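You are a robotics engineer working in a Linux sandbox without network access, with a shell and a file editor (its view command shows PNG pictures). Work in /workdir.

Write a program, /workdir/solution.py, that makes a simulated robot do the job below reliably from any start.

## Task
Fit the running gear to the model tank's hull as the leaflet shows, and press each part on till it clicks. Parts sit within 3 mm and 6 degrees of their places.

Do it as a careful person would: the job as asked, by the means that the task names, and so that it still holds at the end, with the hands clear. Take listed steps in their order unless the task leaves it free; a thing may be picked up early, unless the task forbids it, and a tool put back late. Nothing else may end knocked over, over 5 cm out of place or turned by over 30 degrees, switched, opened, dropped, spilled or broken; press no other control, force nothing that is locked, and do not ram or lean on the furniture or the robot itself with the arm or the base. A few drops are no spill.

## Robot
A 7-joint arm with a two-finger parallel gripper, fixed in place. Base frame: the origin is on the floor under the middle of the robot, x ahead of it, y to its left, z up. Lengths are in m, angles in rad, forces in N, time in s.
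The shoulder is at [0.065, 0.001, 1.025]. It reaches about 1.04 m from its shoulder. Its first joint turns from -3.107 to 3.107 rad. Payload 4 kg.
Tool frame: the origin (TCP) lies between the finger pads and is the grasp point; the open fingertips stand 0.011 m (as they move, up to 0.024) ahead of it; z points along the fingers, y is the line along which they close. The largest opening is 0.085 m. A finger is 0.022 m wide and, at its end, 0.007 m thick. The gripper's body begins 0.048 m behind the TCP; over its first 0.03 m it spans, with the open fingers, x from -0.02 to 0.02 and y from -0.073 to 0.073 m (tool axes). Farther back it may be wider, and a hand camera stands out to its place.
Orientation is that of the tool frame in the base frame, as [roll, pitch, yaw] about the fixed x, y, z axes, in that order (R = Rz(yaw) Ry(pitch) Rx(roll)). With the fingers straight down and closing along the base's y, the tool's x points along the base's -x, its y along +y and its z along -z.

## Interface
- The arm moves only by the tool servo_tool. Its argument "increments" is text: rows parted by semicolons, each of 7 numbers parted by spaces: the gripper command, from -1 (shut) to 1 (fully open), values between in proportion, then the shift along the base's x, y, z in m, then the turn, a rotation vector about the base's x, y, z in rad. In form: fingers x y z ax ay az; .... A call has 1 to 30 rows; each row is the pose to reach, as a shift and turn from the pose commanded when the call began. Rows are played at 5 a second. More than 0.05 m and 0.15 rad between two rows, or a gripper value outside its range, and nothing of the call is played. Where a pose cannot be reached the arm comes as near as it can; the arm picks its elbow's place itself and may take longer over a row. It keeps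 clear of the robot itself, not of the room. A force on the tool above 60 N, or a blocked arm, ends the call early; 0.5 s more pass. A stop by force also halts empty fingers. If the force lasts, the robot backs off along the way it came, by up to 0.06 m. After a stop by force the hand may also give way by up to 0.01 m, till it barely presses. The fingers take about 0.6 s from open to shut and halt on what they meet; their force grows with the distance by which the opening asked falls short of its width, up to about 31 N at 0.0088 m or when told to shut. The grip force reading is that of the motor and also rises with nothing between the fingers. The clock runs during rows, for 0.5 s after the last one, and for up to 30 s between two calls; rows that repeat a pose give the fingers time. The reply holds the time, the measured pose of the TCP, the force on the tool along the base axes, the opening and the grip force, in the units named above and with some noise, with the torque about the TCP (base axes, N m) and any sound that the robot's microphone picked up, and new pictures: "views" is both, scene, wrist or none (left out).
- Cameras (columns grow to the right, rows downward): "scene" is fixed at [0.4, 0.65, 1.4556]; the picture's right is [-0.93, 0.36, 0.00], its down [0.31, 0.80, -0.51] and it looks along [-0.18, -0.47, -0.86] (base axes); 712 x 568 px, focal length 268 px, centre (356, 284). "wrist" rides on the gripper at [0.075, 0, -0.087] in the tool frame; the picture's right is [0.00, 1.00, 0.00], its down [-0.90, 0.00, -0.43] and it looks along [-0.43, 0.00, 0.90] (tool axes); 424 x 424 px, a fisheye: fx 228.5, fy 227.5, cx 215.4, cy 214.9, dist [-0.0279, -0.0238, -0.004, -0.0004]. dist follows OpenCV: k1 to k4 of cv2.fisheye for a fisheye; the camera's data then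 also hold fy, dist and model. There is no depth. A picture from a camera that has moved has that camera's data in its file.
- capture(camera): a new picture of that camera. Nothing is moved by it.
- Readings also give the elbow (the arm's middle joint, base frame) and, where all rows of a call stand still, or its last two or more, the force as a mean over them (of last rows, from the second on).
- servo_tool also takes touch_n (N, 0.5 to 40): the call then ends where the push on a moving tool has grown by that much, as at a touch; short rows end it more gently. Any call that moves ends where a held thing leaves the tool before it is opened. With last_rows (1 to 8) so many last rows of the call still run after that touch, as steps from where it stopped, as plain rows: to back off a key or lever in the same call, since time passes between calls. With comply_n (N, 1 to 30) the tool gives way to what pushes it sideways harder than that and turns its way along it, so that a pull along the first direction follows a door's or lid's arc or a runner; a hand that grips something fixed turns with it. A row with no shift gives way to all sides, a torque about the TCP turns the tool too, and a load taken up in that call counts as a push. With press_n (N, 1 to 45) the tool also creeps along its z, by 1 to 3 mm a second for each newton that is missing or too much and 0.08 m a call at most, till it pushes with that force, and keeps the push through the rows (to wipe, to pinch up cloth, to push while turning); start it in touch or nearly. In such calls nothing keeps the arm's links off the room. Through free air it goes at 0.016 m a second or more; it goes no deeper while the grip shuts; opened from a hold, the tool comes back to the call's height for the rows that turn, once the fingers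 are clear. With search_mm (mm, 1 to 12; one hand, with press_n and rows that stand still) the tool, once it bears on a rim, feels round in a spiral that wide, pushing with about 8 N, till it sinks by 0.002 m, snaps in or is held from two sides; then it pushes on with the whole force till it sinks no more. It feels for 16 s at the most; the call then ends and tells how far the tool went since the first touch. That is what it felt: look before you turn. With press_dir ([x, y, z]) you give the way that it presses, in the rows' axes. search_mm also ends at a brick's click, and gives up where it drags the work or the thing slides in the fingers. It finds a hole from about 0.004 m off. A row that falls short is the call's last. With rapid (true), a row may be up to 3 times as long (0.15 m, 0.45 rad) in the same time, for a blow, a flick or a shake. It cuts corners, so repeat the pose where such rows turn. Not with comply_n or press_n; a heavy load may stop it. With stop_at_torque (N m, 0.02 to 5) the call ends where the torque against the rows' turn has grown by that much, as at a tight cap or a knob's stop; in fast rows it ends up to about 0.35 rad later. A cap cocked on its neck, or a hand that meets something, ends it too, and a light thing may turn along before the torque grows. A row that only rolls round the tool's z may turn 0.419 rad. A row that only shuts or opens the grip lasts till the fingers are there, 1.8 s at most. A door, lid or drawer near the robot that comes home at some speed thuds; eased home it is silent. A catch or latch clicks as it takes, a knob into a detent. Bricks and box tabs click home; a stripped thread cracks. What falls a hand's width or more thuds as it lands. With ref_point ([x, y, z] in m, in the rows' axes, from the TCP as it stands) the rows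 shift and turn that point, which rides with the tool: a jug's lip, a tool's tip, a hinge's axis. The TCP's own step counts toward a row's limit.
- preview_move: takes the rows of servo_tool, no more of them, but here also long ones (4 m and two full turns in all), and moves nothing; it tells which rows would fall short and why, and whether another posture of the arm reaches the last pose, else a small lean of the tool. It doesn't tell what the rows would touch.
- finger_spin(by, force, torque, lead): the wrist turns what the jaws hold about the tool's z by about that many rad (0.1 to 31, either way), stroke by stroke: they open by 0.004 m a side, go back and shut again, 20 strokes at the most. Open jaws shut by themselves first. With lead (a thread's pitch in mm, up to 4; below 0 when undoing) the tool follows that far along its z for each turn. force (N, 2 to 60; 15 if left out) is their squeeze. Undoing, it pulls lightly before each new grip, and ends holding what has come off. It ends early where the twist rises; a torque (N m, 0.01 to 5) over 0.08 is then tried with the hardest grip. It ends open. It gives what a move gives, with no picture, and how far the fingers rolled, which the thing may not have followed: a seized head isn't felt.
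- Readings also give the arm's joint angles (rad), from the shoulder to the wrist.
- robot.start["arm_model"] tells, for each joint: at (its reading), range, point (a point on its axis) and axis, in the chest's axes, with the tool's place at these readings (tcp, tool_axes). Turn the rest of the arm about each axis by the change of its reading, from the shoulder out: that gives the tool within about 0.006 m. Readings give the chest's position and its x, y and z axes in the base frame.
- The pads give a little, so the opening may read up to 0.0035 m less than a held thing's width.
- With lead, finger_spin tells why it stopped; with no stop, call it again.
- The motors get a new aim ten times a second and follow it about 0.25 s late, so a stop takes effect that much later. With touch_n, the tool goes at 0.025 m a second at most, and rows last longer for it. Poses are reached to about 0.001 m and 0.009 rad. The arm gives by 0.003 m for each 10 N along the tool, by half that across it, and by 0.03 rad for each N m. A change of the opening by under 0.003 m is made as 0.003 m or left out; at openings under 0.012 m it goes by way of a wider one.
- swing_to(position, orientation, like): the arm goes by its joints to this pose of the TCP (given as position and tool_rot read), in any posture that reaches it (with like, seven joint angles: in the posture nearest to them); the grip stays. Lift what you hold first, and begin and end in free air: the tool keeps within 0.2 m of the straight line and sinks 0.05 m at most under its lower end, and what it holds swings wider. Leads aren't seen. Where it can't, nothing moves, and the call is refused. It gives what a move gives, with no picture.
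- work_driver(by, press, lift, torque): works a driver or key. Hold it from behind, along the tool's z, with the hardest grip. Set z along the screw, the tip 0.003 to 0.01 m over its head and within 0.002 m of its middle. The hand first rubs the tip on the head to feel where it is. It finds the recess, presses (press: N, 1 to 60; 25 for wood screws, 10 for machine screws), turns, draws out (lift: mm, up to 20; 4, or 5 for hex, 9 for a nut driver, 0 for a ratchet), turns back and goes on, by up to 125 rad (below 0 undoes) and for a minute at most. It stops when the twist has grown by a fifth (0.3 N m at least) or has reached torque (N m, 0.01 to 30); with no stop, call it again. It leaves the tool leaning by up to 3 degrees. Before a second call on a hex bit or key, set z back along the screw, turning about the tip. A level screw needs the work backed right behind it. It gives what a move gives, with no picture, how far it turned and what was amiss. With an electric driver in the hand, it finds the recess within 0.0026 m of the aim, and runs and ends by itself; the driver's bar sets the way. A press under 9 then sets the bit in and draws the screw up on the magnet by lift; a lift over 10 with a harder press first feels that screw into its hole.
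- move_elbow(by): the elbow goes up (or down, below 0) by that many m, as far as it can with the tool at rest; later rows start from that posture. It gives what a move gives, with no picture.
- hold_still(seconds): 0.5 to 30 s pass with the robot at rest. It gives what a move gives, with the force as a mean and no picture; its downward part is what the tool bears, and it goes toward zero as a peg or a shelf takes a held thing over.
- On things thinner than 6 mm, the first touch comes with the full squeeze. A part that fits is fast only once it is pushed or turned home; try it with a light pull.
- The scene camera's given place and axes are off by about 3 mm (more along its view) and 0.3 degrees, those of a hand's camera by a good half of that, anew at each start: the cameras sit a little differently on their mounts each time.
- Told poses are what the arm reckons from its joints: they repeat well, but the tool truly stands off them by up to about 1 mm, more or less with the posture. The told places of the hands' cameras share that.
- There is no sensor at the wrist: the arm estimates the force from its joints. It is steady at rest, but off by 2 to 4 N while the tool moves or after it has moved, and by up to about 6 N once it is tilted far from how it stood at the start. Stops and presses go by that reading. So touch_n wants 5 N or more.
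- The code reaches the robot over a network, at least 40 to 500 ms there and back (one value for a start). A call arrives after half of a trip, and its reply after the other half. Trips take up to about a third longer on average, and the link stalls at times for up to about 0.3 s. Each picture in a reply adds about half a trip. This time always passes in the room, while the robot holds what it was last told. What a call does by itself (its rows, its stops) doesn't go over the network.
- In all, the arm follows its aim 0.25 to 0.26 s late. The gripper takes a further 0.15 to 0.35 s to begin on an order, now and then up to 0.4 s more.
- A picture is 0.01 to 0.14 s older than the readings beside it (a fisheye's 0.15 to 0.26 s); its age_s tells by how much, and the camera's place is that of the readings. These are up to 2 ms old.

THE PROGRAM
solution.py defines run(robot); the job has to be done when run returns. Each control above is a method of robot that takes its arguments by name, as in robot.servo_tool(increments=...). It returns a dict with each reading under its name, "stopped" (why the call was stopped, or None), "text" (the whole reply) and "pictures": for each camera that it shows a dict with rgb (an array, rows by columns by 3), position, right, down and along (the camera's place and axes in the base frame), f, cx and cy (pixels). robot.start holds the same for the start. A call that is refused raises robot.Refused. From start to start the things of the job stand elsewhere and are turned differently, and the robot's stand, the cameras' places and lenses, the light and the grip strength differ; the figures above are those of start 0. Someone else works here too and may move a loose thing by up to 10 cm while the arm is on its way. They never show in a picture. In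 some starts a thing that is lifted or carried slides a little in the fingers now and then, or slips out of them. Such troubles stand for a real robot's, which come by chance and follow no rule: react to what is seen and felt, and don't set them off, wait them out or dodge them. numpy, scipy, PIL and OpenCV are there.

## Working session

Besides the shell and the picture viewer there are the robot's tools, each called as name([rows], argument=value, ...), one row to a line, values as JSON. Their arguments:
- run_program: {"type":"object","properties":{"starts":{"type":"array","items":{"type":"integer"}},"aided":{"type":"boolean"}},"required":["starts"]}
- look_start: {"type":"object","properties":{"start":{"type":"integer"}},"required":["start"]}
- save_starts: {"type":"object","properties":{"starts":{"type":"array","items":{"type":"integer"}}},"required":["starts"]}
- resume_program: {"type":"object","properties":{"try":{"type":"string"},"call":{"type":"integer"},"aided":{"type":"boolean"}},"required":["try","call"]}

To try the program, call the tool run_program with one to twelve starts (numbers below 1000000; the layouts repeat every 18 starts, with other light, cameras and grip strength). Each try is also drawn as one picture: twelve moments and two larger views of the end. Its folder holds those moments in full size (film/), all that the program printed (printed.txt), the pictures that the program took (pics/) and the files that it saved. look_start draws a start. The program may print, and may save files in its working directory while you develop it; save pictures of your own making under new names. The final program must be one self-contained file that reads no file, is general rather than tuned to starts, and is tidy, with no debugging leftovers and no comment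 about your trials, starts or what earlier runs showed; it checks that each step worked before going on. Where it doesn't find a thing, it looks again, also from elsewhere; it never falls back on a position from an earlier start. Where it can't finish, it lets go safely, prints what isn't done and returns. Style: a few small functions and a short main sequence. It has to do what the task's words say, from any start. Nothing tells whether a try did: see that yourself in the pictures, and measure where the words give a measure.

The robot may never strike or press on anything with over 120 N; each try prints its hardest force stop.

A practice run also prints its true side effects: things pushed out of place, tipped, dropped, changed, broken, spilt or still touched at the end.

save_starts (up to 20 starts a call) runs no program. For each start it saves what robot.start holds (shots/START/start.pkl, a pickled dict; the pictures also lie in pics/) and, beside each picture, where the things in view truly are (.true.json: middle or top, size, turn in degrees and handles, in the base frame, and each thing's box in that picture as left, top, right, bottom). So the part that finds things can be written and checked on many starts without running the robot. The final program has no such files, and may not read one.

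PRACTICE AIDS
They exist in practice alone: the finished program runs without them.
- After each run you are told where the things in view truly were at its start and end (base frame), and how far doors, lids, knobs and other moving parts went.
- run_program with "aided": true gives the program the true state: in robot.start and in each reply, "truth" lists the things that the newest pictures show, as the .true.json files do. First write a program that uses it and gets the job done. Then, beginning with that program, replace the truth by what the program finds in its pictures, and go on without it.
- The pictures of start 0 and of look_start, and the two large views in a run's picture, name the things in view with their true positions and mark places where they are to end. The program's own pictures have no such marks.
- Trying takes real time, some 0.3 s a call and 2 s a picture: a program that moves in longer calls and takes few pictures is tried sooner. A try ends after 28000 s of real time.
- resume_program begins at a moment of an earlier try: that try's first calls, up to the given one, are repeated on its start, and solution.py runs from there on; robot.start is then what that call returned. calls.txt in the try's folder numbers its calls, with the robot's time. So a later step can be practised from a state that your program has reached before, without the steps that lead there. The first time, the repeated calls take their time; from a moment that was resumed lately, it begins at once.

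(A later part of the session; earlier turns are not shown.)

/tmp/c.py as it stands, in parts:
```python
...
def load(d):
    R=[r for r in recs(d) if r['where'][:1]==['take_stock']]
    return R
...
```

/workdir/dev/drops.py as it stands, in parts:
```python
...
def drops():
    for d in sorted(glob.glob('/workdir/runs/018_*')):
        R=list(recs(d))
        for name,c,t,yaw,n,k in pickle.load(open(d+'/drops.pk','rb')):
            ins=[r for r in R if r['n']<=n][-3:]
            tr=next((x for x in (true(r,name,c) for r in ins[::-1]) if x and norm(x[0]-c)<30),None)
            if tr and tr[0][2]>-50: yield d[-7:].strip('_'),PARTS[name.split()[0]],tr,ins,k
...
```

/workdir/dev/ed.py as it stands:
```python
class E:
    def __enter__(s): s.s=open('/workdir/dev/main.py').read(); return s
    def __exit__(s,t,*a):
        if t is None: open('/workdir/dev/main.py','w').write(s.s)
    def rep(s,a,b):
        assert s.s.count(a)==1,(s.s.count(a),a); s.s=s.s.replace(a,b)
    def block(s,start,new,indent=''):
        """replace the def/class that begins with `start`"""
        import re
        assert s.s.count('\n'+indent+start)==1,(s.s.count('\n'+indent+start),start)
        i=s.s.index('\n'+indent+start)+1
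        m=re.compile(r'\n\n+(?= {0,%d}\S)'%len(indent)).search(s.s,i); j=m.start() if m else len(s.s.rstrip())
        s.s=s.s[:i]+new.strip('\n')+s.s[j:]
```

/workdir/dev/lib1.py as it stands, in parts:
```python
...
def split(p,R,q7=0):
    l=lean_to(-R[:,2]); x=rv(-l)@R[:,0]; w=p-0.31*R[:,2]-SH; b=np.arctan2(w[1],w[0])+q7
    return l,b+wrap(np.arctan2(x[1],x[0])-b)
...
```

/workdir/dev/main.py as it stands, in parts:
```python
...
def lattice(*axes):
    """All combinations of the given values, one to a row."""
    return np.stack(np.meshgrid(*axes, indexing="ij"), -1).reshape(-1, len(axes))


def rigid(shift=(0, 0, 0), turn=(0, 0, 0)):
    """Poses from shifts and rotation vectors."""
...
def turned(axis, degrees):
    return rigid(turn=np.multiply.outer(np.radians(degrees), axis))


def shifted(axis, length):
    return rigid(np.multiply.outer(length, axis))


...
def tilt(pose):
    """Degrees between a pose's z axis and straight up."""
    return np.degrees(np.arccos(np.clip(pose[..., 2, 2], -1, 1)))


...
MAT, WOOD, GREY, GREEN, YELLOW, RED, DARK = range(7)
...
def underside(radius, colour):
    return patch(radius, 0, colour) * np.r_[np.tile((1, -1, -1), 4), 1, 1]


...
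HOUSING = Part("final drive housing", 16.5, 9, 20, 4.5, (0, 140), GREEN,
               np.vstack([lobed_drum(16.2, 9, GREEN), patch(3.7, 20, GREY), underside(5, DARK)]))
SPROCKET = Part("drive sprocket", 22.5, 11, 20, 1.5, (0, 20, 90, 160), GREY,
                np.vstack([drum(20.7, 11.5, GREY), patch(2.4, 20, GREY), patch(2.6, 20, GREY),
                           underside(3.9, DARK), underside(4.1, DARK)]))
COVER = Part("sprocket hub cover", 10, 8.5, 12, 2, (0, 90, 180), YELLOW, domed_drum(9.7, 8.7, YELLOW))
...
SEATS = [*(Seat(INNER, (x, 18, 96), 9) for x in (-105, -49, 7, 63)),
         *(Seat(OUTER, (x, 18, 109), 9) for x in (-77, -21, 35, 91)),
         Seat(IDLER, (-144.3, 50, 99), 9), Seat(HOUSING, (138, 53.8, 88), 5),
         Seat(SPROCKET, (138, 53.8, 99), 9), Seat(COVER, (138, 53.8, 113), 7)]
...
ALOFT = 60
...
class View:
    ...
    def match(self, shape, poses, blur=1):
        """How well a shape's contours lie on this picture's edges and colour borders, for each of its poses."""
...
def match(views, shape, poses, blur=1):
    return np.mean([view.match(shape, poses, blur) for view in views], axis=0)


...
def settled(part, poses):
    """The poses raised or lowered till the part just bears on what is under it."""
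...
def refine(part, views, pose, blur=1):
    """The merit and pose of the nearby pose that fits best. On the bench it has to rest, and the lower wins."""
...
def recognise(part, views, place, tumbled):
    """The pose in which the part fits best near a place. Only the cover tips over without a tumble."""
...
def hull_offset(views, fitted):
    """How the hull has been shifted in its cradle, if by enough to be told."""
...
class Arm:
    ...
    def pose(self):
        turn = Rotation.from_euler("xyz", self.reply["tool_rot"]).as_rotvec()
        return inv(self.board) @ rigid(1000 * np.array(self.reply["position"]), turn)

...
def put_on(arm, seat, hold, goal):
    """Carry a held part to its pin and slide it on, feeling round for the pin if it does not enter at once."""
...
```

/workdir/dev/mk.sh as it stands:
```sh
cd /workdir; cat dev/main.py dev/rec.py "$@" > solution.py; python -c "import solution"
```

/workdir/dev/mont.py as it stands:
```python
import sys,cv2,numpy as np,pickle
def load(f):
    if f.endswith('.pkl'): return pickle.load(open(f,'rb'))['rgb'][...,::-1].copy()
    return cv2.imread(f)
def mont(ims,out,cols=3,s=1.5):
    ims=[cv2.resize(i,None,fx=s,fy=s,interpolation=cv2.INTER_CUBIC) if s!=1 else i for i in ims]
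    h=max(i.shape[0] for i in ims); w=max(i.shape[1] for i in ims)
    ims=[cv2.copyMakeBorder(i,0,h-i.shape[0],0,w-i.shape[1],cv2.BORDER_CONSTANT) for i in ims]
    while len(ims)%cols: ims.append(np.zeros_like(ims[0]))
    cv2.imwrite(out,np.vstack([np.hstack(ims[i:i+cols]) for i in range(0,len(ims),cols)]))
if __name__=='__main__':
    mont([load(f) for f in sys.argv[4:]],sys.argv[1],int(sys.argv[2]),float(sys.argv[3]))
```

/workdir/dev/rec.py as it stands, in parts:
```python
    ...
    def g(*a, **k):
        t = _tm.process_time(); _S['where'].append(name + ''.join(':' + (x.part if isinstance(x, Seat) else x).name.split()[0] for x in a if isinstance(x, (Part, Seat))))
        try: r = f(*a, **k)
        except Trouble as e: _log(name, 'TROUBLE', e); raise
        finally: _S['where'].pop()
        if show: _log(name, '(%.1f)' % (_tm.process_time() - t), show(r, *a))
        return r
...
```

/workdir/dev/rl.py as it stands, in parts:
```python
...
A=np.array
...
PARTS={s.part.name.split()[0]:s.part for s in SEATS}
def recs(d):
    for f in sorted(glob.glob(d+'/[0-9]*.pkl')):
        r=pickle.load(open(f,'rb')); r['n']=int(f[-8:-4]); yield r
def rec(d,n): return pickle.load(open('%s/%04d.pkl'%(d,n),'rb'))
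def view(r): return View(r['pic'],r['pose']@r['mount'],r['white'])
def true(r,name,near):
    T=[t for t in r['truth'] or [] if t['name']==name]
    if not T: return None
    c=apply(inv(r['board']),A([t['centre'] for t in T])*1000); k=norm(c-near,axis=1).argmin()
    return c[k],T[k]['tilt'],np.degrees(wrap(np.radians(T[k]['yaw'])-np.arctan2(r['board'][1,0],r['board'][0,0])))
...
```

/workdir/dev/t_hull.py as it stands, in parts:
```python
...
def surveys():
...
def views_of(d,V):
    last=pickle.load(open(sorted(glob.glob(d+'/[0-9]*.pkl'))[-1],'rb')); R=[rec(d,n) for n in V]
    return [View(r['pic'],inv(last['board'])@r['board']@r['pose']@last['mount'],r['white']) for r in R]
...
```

```bash
cd /workdir && cat > /tmp/e.py <<'EOF'
from ed import E
with E() as e:
    e.rep("0.33 if part is SPROCKET or part is COVER else 0.45","0.34 if part is SPROCKET else 0.46")
EOF
dev/py /tmp/e.py; F='^(recognise|DROPPED|pick|lay_down|fit|perch|.*TROUBLE|press_home|hull_off)'; echo == 7; grep -E "$F" runs/020_start7/log.txt | grep -A12 "DROPPED 10" | sed 's/  */ /g' | cut -c1-130; echo == 0;  grep -E "$F" runs/020_start0/log.txt | tail -18 | sed 's/  */ /g' | cut -c1-130; echo == 11;  grep -E "$F" runs/020_start11/log.txt | grep -A50 "DROPPED 10" | grep -v "hull_off\|perch" | sed 's/  */ /g' | cut -c1-130 | head -30
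```

```text
== 7
DROPPED 10
hull_offset (0.1) [0.3 1.5 0. ] t0>0 h1
recognise (3.8) drive sprocket [-81.4 -66.7 11.3] t4>13 h86 s0.38 TRUE [-80.7 -65.8 18.6] t25 yaw88
pick (5.4) hold [-3.5 0. 23.7] t3>-1 h140
put_on TROUBLE it does not find its pin
lay_down TROUBLE it has slipped out
hull_offset (0.1) [0.5 1.4 0. ] t0>0 h1
recognise (3.7) drive sprocket [234.1 42.5 10.4] t1>-45 h-45 s0.56 TRUE [235.5 41.9 10.6] t0 yaw14
pick (5.3) hold [-0.1 0. 24. ] t0>-125 h20
press_home (0.0) True
fit (15.2) None
recognise (3.0) sprocket hub cover [-97.6 -74.1 6. ] t0>125 h45 s0.75 TRUE [-97. -73.5 6.6] t0 yaw-41
pick (3.6) hold [-0.9 0. 26.7] t0>149 h170
== 0
lay_down (0.1) None
recognise (3.3) drive sprocket [-211.1 -88.7 14.4] t12>-120 h-45 s0.37 TRUE [-208.1 -83.7 22.3] t90 yaw150
pick TROUBLE the fingers missed it
hull_offset (0.1) [0. 0. 0.] t0>0 h0
recognise (3.4) drive sprocket [-198.1 -85. 20.7] t85>-103 h170 s0.51 TRUE [-200.4 -91.5 22.3] t90 yaw164
pick (5.0) hold [-5.6 0. 21. ] t66>180 h-86
lay_down (0.1) None
recognise (3.4) drive sprocket [-198.1 -79.5 10.3] t18>-13 h-45 s0.67 TRUE [-198.2 -79.5 10.3] t160 yaw-68
pick (4.0) hold [-5.1 0. 15.2] t64>0 h-118
lay_down (0.1) None
recognise (3.1) drive sprocket [-203.5 -65.9 11.2] t3>-139 h-90 s0.53 TRUE [-203.9 -66.7 10.3] t0 yaw-110
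pick (3.7) hold [ 0.1 0. 24.6] t0>132 h-80
press_home (0.0) True
fit (26.6) None
recognise (2.8) sprocket hub cover [ -15.6 -110.2 6.5] t3>-8 h45 s0.61 TRUE [ -15.1 -110. 6.3] t0 yaw158
pick (3.4) hold [ 0.4 0. 27. ] t0>31 h130
press_home (0.0) True
fit (3.6) None
== 11
DROPPED 10
recognise (3.5) drive sprocket [175.1 -9.4 10.3] t18>97 h179 s0.66 TRUE [175.7 -9. 10.1] t160 yaw-24
pick (5.0) hold [-0.7 0. 15.1] t59>0 h113
lay_down (0.1) None
recognise (3.5) drive sprocket [253.3 -41.5 10.3] t1>155 h-92 s0.32 TRUE [263.3 -41.6 23.1] t90 yaw90
recognise (3.7) drive sprocket [107.9 99.7 16.9] t10>89 h-90 s0.29 TRUE [263.3 -41.6 23.1] t90 yaw90
recognise (2.4) drive sprocket [ 10.2 18.3 105. ] t31>9 h86 s0.46 TRUE [263.3 -41.6 23.1] t90 yaw90
recognise (3.4) drive sprocket [258.1 -40.9 19.2] t64>4 h-57 s0.49 TRUE [263.3 -41.6 23.1] t90 yaw90
pick (17.8) hold [ 4.9 0. 19.1] t76>0 h113
lay_down (0.1) None
recognise (3.6) drive sprocket [262.1 -41.9 10.1] t2>-79 h180 s0.68 TRUE [262.6 -42.3 10.1] t180 yaw-19
pick (4.3) hold [-4.5 0. 14.2] t49>0 h119
lay_down (0.1) None
recognise (4.3) drive sprocket [259.6 -50.5 10. ] t0>-99 h-92 s0.32 TRUE [269. -50.1 23.1] t90 yaw92
recognise (3.7) drive sprocket [108.3 99.3 16.8] t9>88 h-44 s0.28 TRUE [269. -50.1 23.1] t90 yaw92
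recognise (2.3) drive sprocket [ 15. 22.2 121.7] t42>-145 h-49 s0.42 TRUE [269. -50.1 23.1] t90 yaw92
recognise (3.0) drive sprocket [259.2 -50.5 10. ] t0>-176 h-90 s0.31 TRUE [269. -50.1 23.1] t90 yaw92
recognise (2.2) drive sprocket [-140. 50.4 95.9] t40>-117 h-85 s0.50 TRUE [269. -50.1 23.1] t90 yaw92
recognise (3.2) drive sprocket [259.7 -50.6 10. ] t0>160 h45 s0.32 TRUE [269. -50.1 23.1] t90 yaw92
pick TROUBLE it is nowhere in sight
recognise (2.4) drive sprocket [ 10.6 18.4 104.8] t36>2 h84 s0.47 TRUE [269. -50.1 23.1] t90 yaw92
recognise (3.8) drive sprocket [275.2 -49.9 13.9] t11>-4 h-0 s0.39 TRUE [269. -50.1 23.1] t90 yaw92
pick TROUBLE the fingers missed it
recognise (3.6) drive sprocket [258.6 -48. 10.1] t0>171 h-92 s0.31 TRUE [268.3 -49.4 23.1] t90 yaw99
recognise (2.6) drive sprocket [ 9.9 18. 106.2] t34>0 h83 s0.48 TRUE [268.3 -49.4 23.1] t90 yaw99
recognise (2.3) drive sprocket [-136.7 45.8 101.6] t16>-95 h40 s0.50 TRUE [268.3 -49.4 23.1] t90 yaw99
recognise (3.8) drive sprocket [258.6 -50.1 10.9] t2>-173 h180 s0.31 TRUE [268.3 -49.4 23.1] t90 yaw99
pick TROUBLE it is nowhere in sight
recognise (2.6) drive sprocket [ 32.7 17.9 128.9] t21>-106 h179 s0.46 TRUE [268.3 -49.4 23.1] t90 yaw99
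recognise (3.4) drive sprocket [259.6 -48.3 12. ] t6>168 h-92 s0.33 TRUE [268.3 -49.4 23.1] t90 yaw99
```

```bash
cd /workdir && cat > dev/t_tumble.py <<'EOF'
from rl import *
import collections,sys
from multiprocessing import Pool
num=lambda s:np.array([float(x) for x in s.split()])
def cases():
    for d in sorted(glob.glob('runs/019_*')+glob.glob('runs/020_*')):
        V=[]; tum=set(); seen=[]
        for l in open(d+'/log.txt'):
            if l.startswith('   #') and ' views ' in l: V.append(int(l.split()[0][1:]))
            if l.startswith('DROPPED'): tum.add(SEATS[int(l.split()[1])].part.name.split()[0])
            m=re.match(r'recognise \S+ (\w+).*?\[(.*?)\].* s([\d.]+) TRUE \[(.*?)\] t(\d+) yaw(-?\d+)',l)
            if m and m[1] in tum:
                c=num(m[4])
                if norm(num(m[2])-c)<25 and c[2]<60 and all(norm(c-s)>2 for s in seen):
                    seen.append(c); yield d,V[-3:],m[1],c,int(m[5]),int(m[6])
def work(case):
    d,V,k,c,t,yaw=case; part=PARTS[k]; views=[view(rec(d,n)) for n in V]
    place=np.r_[c[:2]+np.random.default_rng(V[0]).normal(0,2.5,2),8]
    tips=part.rests
    spin, tip = lattice(range(0, 360, 45), tips).T
    seeds = rigid(place) @ turned(Z, spin) @ turned(Y, tip) @ shifted(Z, -part.wall / 2)
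    rough=[refine(part,views,s,2.5) for s in seeds]; out=[]
    for m,P in rough:
        m2,Q=refine(part,views,P); mid=Q@rigid((-5.3*(part is HOUSING),0,part.height/2))
        out.append((m,(P@shifted(Z,6))[2,3],m2,(Q@shifted(Z,6))[2,3],tilt(Q),norm(mid[:3,3]-c)))
    return case,A(out)
if __name__=='__main__':
    C=[c for c in cases() if len(sys.argv)<2 or c[2] in sys.argv[1:]]; print(len(C))
    with Pool(2) as p: pickle.dump(p.map(work,C),open('/tmp/tumble.pk','wb'))
EOF
time dev/py dev/t_tumble.py; cat > /tmp/b.py <<'EOF'
from rl import *
R=pickle.load(open('/tmp/tumble.pk','rb'))
for back in (0,.004,.007,.010,.013):
    bad=[]
    for (d,V,k,c,t,yaw),a in R:
        a=a[np.argsort(-(a[:,0]+back/2.5*a[:,1]))[:16]]
        s=a[:,2]+back*a[:,3]-(a[:,4]>PARTS[k].rests[-1]+45); b=a[s.argmax()]
        e=abs(b[4]-t) if k not in('inner','idler') else min(abs(b[4]-t),abs(180-b[4]-t))
        if e>9 or b[5]>3.5: bad.append('%s%s#%d t%d>%d e%.0f'%(k[:3],d[7:8]+d[14:],V[0],t,b[4],b[5]))
    print(back,len(bad),'/',len(R),'; '.join(bad))
EOF
dev/py /tmp/b.py
```

```text
183
0 11 / 183 fin913#349 t90>94 e9; fin913#384 t90>91 e10; fin913#406 t90>94 e9; fin01#480 t90>84 e10; dri011#515 t90>0 e16; dri011#583 t90>115 e6; out015#187 t5>19 e13; dri07#529 t25>4 e7; fin09#306 t141>160 e4; fin09#323 t90>85 e10; spr09#460 t180>47 e6
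0.004 15 / 183 fin913#349 t90>94 e9; fin913#384 t90>91 e10; fin913#406 t90>94 e9; fin01#480 t90>84 e10; spr010#546 t0>21 e3; spr010#588 t0>29 e4; dri011#515 t90>117 e6; dri011#583 t90>115 e6; spr012#529 t0>27 e4; out015#187 t5>16 e9; spr015#755 t180>56 e5; dri07#529 t25>156 e9; fin09#306 t141>160 e4; fin09#323 t90>85 e10; spr09#460 t180>47 e6
0.007 15 / 183 fin913#349 t90>94 e9; fin913#384 t90>91 e10; fin913#406 t90>94 e9; fin01#480 t90>84 e10; spr010#546 t0>21 e3; spr010#588 t0>29 e4; dri011#515 t90>117 e6; dri011#583 t90>115 e6; spr012#529 t0>27 e4; out015#187 t5>16 e9; spr015#755 t180>56 e5; dri07#529 t25>156 e9; fin09#306 t141>160 e4; fin09#323 t90>85 e10; spr09#460 t180>47 e6
0.01 15 / 183 fin913#349 t90>94 e9; fin913#384 t90>91 e10; fin913#406 t90>94 e9; fin01#480 t90>84 e10; spr010#546 t0>21 e3; spr010#588 t0>29 e4; dri011#515 t90>117 e6; dri011#583 t90>115 e6; spr012#529 t0>27 e4; out015#187 t5>16 e9; spr015#755 t180>56 e5; dri07#529 t25>156 e9; fin09#306 t141>160 e4; fin09#323 t90>85 e10; spr09#460 t180>47 e6
0.013 16 / 183 fin913#349 t90>94 e9; fin913#384 t90>91 e10; fin913#406 t90>94 e9; fin01#480 t90>84 e10; spr010#546 t0>21 e3; spr010#588 t0>29 e4; dri011#515 t90>117 e6; dri011#583 t90>115 e6; spr012#529 t0>27 e4; out015#187 t5>16 e9; spr015#526 t0>27 e4; spr015#755 t180>56 e5; dri07#529 t25>156 e9; fin09#306 t141>160 e4; fin09#323 t90>85 e10; spr09#460 t180>47 e6
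real	6m45.998s
user	13m18.676s
sys	0m2.048s
```

```bash
cd /workdir && cat > dev/t_cover.py <<'EOF'
from rl import *
import main
from multiprocessing import Pool
num=lambda s:np.array([float(x) for x in s.split()])
def cases():
    for d in sorted(glob.glob('runs/01[579]_*')+glob.glob('runs/020_*')):
        V=[]; seen=[]
        for l in open(d+'/log.txt'):
            if l.startswith('   #') and ' views ' in l: V.append(int(l.split()[0][1:]))
            m=re.match(r'recognise \S+ (sprocket).*?\[(.*?)\].* s([\d.]+) TRUE \[(.*?)\] t(\d+) yaw(-?\d+)',l)
            if m:
                c=num(m[4])
                if norm(num(m[2])-c)<25 and c[2]<60 and all(norm(c-s)>2 for s in seen):
                    seen.append(c); yield [rec(d,n) for n in V[-3:]],c,int(m[5]),d[5:]
    from drops import drops
    for d,p,(c,t,yaw),ins,k in drops():
        if p is COVER and c[2]<60: yield ins,c,t,'018'+d
OLD=COVER.shape
VAR=[OLD,np.vstack([OLD,underside(2.9,DARK)]),np.vstack([OLD,underside(-2.9,YELLOW),underside(9.5,YELLOW)])]
def work(case):
    R,c,t,d=case; views=[view(r) for r in R]; out=[]
    for s in VAR:
        main.COVER=part=COVER._replace(shape=s)
        P=recognise(part,views,np.r_[c[:2]+(1.5,-1),8],t>150)
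        out.append((tilt(P)-t,norm((P@shifted(Z,6))[:3,3]-c),match(views,s,P[None])[0]))
    return d,t,A(out)
if __name__=='__main__':
    C=list(cases()); C=[c for i,c in enumerate(C) if c[2]>30 or i%3==0]
    with Pool(2) as p: R=p.map(work,C)
    for lo,hi in ((0,30),(30,150),(150,181)):
        a=A([r[2] for r in R if lo<=r[1]<hi]); print(lo,len(a))
        for k in range(len(VAR)): print('   ',k,'tilt err',np.sort(abs(a[:,k,0]))[-5:],'pos',np.sort(a[:,k,1])[-5:],'min s %.2f'%a[:,k,2].min())
EOF
time dev/py dev/t_cover.py
```

```text
0 17
    0 tilt err [ 1.7  2.9  5.1 28.1 28.5] pos [1.1 1.2 1.3 3.4 3.5] min s 0.61
    1 tilt err [27.  27.8 27.9 28.8 30.1] pos [3.4 3.4 3.5 3.5 3.7] min s 0.64
    2 tilt err [ 3.1  5.1 21.3 27.8 28.1] pos [1.3 1.3 2.7 3.4 3.4] min s 0.61
30 2
    0 tilt err [ 0.8 17. ] pos [1.1 1.4] min s 0.63
    1 tilt err [ 7.4 17.2] pos [0.8 1.2] min s 0.62
    2 tilt err [ 7.4 17.2] pos [0.8 1.2] min s 0.62
150 4
    0 tilt err [  4.3  10.1 133.  169.5] pos [0.9 1.4 1.7 5.7] min s 0.52
    1 tilt err [105.8 126.3 133.3 169.5] pos [1.7 5.2 5.3 5.7] min s 0.57
    2 tilt err [104.9 120.1 133.4 169.5] pos [1.7 5.  5.3 5.7] min s 0.57
real	1m37.566s
user	3m3.464s
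sys	0m0.844s
```

```bash
cd /workdir && grep -h -A7 "^recognise.*cover" runs/01[579]_*/log.txt runs/020_*/log.txt | grep -E "^(recognise|shows)" | awk '/^recognise/{p=0; if ($0 ~ /s0\.[5-9].* TRUE .* t([0-9]|9[0-9]|8[0-9]) yaw/ && $0 !~ /\] t[0-4]>/ && $0 !~ /TRUE \[98/) p=1} p' | sed 's/  */ /g' | cut -c1-130 | head -20; cat > /tmp/b.py <<'EOF'
from t_cover import *
def work(case):
    R,c,t,d=case; views=[view(r) for r in R]; part=COVER; place=np.r_[c[:2]+(1.5,-1),8]
    spin, tip = lattice(range(0, 360, 45), (0,90,180) if t>150 else (0,90)).T
    seeds = rigid(place) @ turned(Z, spin) @ turned(Y, tip) @ shifted(Z, -part.wall / 2)
    out=[]
    for s in seeds:
        m,P=refine(part,views,s,2.5); m,Q=refine(part,views,P); out.append((m,tilt(Q),(Q@shifted(Z,6))[2,3]))
    return d,t,c,A(out)
if __name__=='__main__':
    with Pool(2) as p: R=p.map(work,list(cases()))
    for d,t,c,a in R:
        ok=abs(a[:,1]-t)<10; g=a[ok][a[ok,0].argmax()] if ok.any() else np.zeros(3); b=a[~ok][a[~ok,0].argmax()]
        if g[0]-b[0]<0.03: print(d,t,c.round(),'good %.3f z%.1f (%d)  bad %.3f t%.0f z%.1f'%(g[0],g[2],ok.sum(),*b))
    print(len(R))
EOF
time dev/py /tmp/b.py
```

```text
recognise (1.8) sprocket hub cover [ 138.1 -183.6 -0.3] t78>107 h130 s0.63 TRUE [ 138.1 -183.2 -0.3] t90 yaw-150
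shows (0.0) True [ 138.1 -183.6 -0.3] t78>107 h130 s0.63 0.76
shows (0.0) True [ 137.5 -184.3 -0. ] t74>113 h125 s0.69 0.97
recognise (2.0) sprocket hub cover [-198.7 -127.2 9.9] t28>66 h84 s0.68 TRUE [-198.8 -127.4 6.5] t0 yaw112
shows (0.0) True [-198.7 -127.2 9.9] t28>66 h84 s0.68 0.93
shows (0.0) True [-198.8 -128.6 7.2] t8>-44 h80 s0.67 0.88
recognise (2.6) sprocket hub cover [-198.5 -128.7 9.5] t25>10 h4 s0.69 TRUE [-199.1 -127.8 6.4] t0 yaw112
shows (0.0) True [-198.5 -128.7 9.5] t25>10 h4 s0.69 0.92
shows (0.0) True [-199.8 -128.2 7.1] t7>152 h6 s0.71 0.93
recognise (2.8) sprocket hub cover [180.6 0.1 9.1] t21>109 h89 s0.66 TRUE [181.2 -0.3 6.5] t0 yaw153
shows (0.0) True [180.6 0.1 9.1] t21>109 h89 s0.66 0.95
shows (0.0) True [180.3 0.1 6.1] t1>146 h90 s0.68 0.95
recognise (2.3) sprocket hub cover [ 138.2 -184.3 -0. ] t74>120 h163 s0.67 TRUE [ 138. -183.6 -0.9] t90 yaw-150
shows (0.0) True [ 138.2 -184.3 -0. ] t74>120 h163 s0.67 0.78
shows (0.0) True [ 138.2 -184.3 0.1] t72>123 h161 s0.64 0.79
recognise (2.2) sprocket hub cover [-101. -152.4 -4.1] t5>62 h-0 s0.67 TRUE [-101.3 -151.9 -4.8] t0 yaw-95
shows (0.0) True [-101. -152.4 -4.1] t5>62 h-0 s0.67 0.74
shows (0.0) True [-100.9 -152.5 -4.8] t1>78 h0 s0.57 0.80
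015_start44 0 [273. -98.   7.] good 0.557 z6.0 (10)  bad 0.555 t30 z10.0
015_start48 0 [204.  15.   7.] good 0.600 z6.0 (12)  bad 0.575 t27 z9.8
015_start53 0 [-199. -127.    6.] good 0.531 z6.1 (10)  bad 0.554 t28 z9.8
015_start55 0 [235. -33.   6.] good 0.581 z6.0 (10)  bad 0.572 t28 z9.8
017_start56 0 [292. -97.   6.] good 0.577 z6.1 (10)  bad 0.564 t20 z8.9
017_start61 0 [-98. -73.   7.] good 0.560 z6.2 (13)  bad 0.557 t10 z7.6
017_start63 0 [-43. -49.   6.] good 0.573 z6.2 (12)  bad 0.548 t28 z9.8
017_start67 0 [219.  42.   7.] good 0.562 z6.2 (10)  bad 0.544 t28 z9.8
017_start70 0 [ 187. -126.    7.] good 0.547 z6.2 (10)  bad 0.549 t29 z9.9
019_start17 0 [-199. -128.    6.] good 0.555 z6.3 (4)  bad 0.574 t29 z9.9
020_start0 0 [ -15. -110.    6.] good 0.529 z6.5 (11)  bad 0.526 t27 z9.8
020_start10 0 [181.  -0.   6.] good 0.547 z6.1 (1)  bad 0.545 t21 z9.1
020_start11 90 [ 138. -184.   -1.] good 0.000 z0.0 (0)  bad 0.671 t73 z0.0
020_start12 0 [194.  23.   7.] good 0.554 z6.1 (10)  bad 0.548 t28 z9.9
020_start14 0 [ -61. -114.    6.] good 0.617 z6.2 (11)  bad 0.595 t29 z9.9
020_start15 180 [160.  93.   6.] good 0.589 z6.2 (8)  bad 0.584 t54 z11.4
020_start9 180 [ 224. -116.    6.] good 0.571 z6.1 (8)  bad 0.578 t47 z11.2
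018start13 180 [177.  56.   6.] good 0.000 z0.0 (0)  bad 0.444 t168 z6.5
018start4 180 [ 77. -52.   6.] good 0.652 z6.1 (6)  bad 0.650 t168 z6.5
55
real	1m12.264s
user	2m20.075s
sys	0m0.770s
```

```bash
cd /workdir && cat > /tmp/b.py <<'EOF'
from t_cover import *
def wobble(part,pose,deg):
    middle=shifted(Z,6); c=(pose@middle)[:3,3]
    axes=turned(Z,np.arange(0,360,30))[:,:3,0]
    poses=rigid(c,axes*np.radians(deg))@rigid(-c)@pose
    return max(0,c[2]-(settled(part,poses)@middle)[:,2,3].min())
def more():
    for d in sorted(glob.glob('runs/00[89]_*')):
        R=[r for r in recs(d) if r.get('where') and r['where'][-1]=='inspect' and 'pick:sprocket' in r['where']][:3]
        if len(R)==3:
            t=next((x for x in (true(r,COVER.name,r['pose'][:3,3]) for r in R) if x),None)
            if t: yield R,t[0],t[1],d[5:]
def work(case):
    R,c,t,d=case; views=[view(r) for r in R]; part=COVER; place=np.r_[c[:2]+(1.5,-1),8]
    spin, tip = lattice(range(0, 360, 45), (0,90,180) if t>150 else (0,90)).T
    seeds = rigid(place) @ turned(Z, spin) @ turned(Y, tip) @ shifted(Z, -part.wall / 2)
    out=[]
    for s in seeds:
        m,P=refine(part,views,s,2.5); m,Q=refine(part,views,P); out.append((m,tilt(Q),norm((Q@shifted(Z,6))[:3,3]-c),wobble(part,Q,10),wobble(part,Q,20)))
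    return d,t,c,A(out)
if __name__=='__main__':
    with Pool(2) as p: R=p.map(work,list(cases())+list(more()))
    pickle.dump(R,open('/tmp/cov.pk','wb'))
    print(len(R),[(d,t) for d,t,c,a in R if t>4])
    for col,w in ((3,0),(3,.03),(3,.06),(4,.015),(4,.03),(4,.05)):
        out=[]
        for d,t,c,a in R:
            s=a[:,0]-w*a[:,col]; ok=(abs(a[:,1]-t)<(20 if t>45 else 12))&(a[:,2]<3)
            m=s[ok].max()-s[~ok].max() if ok.any() else -1
            if m<0.025: out.append('%s t%d>%d %.2f'%(d.replace('_start','/'),t,a[~ok][s[~ok].argmax(),1],m))
        print(col,w,len(out),'; '.join(out) if w else '')
EOF
time dev/py /tmp/b.py
```

```text
72 [('015_start47', 90), ('020_start11', 90), ('020_start15', 180), ('020_start9', 180), ('018start13', 180), ('018start4', 180), ('008_start11', 90)]
3 0 17 
3 0.03 5 015/53 t0>28 0.01; 019/17 t0>28 0.01; 020/15 t180>59 0.01; 020/9 t180>47 0.01; 008/11 t90>69 -0.00
3 0.06 3 020/15 t180>58 0.02; 020/9 t180>47 0.02; 008/11 t90>69 -0.00
4 0.015 6 015/53 t0>28 0.01; 019/17 t0>28 0.02; 020/15 t180>59 0.02; 020/9 t180>47 0.01; 018start4 t180>10 0.02; 008/11 t90>69 -0.00
4 0.03 2 018start4 t180>10 0.02; 008/11 t90>69 -0.00
4 0.05 2 018start4 t180>10 0.02; 008/11 t90>69 -0.00
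real	1m28.022s
user	2m48.291s
sys	0m1.413s
```

```bash
cd /workdir && cat > /tmp/e.py <<'EOF'
from ed import E
with E() as e:
    e.block('def recognise(','''
def teeter(part, pose):
    """How far a part on the bench would sink if it rocked a little: not at all where it rests firmly."""
    middle = (pose @ MIDDLE)[:3, 3]
    rocked = rigid(middle, 0.35 * turned(Z, range(0, 360, 30))[:, :3, 0]) @ rigid(-middle) @ pose
    return (rocked - settled(part, rocked))[:, 2, 3].max(initial=0) if pose[2, 3] < ALOFT else 0


def recognise(part, views, place, tumbled):
    """The pose in which the part fits best near a place. Only the cover tips over without a tumble."""
    tips = [tip for tip in part.rests if tumbled or tip < (100 if part is COVER else 45)]
    spin, tip = lattice(range(0, 360, 45), tips).T
    seeds = rigid(place) @ turned(Z, spin) @ turned(Y, tip) @ shifted(Z, -part.wall / 2)
    rough = sorted((refine(part, views, seed, 2.5) for seed in seeds), key=lambda found: -found[0])
    merits, poses = zip(*(refine(part, views, pose) for _, pose in rough[:16 if part is COVER or tumbled else 4]))
    doubts = [(tilt(pose) > tips[-1] + 45) + (part is COVER) * 0.04 * teeter(part, pose) for pose in poses]
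    return poses[np.subtract(merits, doubts).argmax()]
''')
    e.rep('''    middle, aloft = shifted(Z, 6), pose[2, 3] > ALOFT
''','''    aloft = pose[2, 3] > ALOFT
''')
    e.rep("pose @ middle @ rigid(turn=change[:, 3:]) @ inv(middle)","pose @ MIDDLE @ rigid(turn=change[:, 3:]) @ inv(MIDDLE)")
    e.rep("(poses @ middle)[:, 2, 3]","(poses @ MIDDLE)[:, 2, 3]")
    e.rep('''LOBE = turned(Z, 168)[:3, 0]
''','''MIDDLE = shifted(Z, 6)
LOBE = turned(Z, 168)[:3, 0]
''')
EOF
dev/py /tmp/e.py; sed -i 's/^VAR=.*/VAR=[OLD]/' dev/t_cover.py; dev/py dev/t_cover.py; cat > /tmp/a.py <<'EOF'
from t_hull import *
for d,k,V,first in surveys()[::15]: print(k,hull_offset(views_of(d,V),SEATS[:k])[:3,3],end=' ')
EOF
dev/py /tmp/a.py; awk 'length>120{print FILENAME": "FNR}' dev/main.py; python -m pyflakes dev/main.py 2>&1 | head; sh dev/mk.sh; cp dev/main.py dev/main_v8.py
```

```text
0 17
    0 tilt err [1.3 1.3 1.7 2.9 5.1] pos [1.1 1.1 1.2 1.2 1.3] min s 0.61
30 2
    0 tilt err [ 0.8 13.2] pos [1.1 1.4] min s 0.63
150 4
    0 tilt err [  4.3  10.1 133.  169.5] pos [0.9 1.4 1.7 5.7] min s 0.52
0 [-0.  0.  0.] 10 [-0.  0.  0.] 7 [0. 0. 0.] 2 [-0.  0.  0.] 8 [-0.  0.  0.] 0 [0. 0. 0.] 4 [-0.  0.  0.] 4 [0. 0. 0.] 5 [0. 0. 0.] 7 [-0.  0.  0.] 7 [-0.  0.  0.] 
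python3.13: No module named pyflakes
```

```bash
cd /workdir && sed -i 's/rough\[:16 if part is COVER or tumbled else 4\]/rough[:24 if part is COVER or tumbled else 4]/' dev/main.py && dev/py dev/t_cover.py | tail -2; sh dev/mk.sh; cp dev/main.py dev/main_v8.py; df -h /workdir | tail -1
```

```text
150 4
    0 tilt err [ 1.4  2.3  3.2 11.3] pos [0.4 0.8 1.4 1.4] min s 0.53
/dev/vda        252G  9.5G   72G  12% /
```

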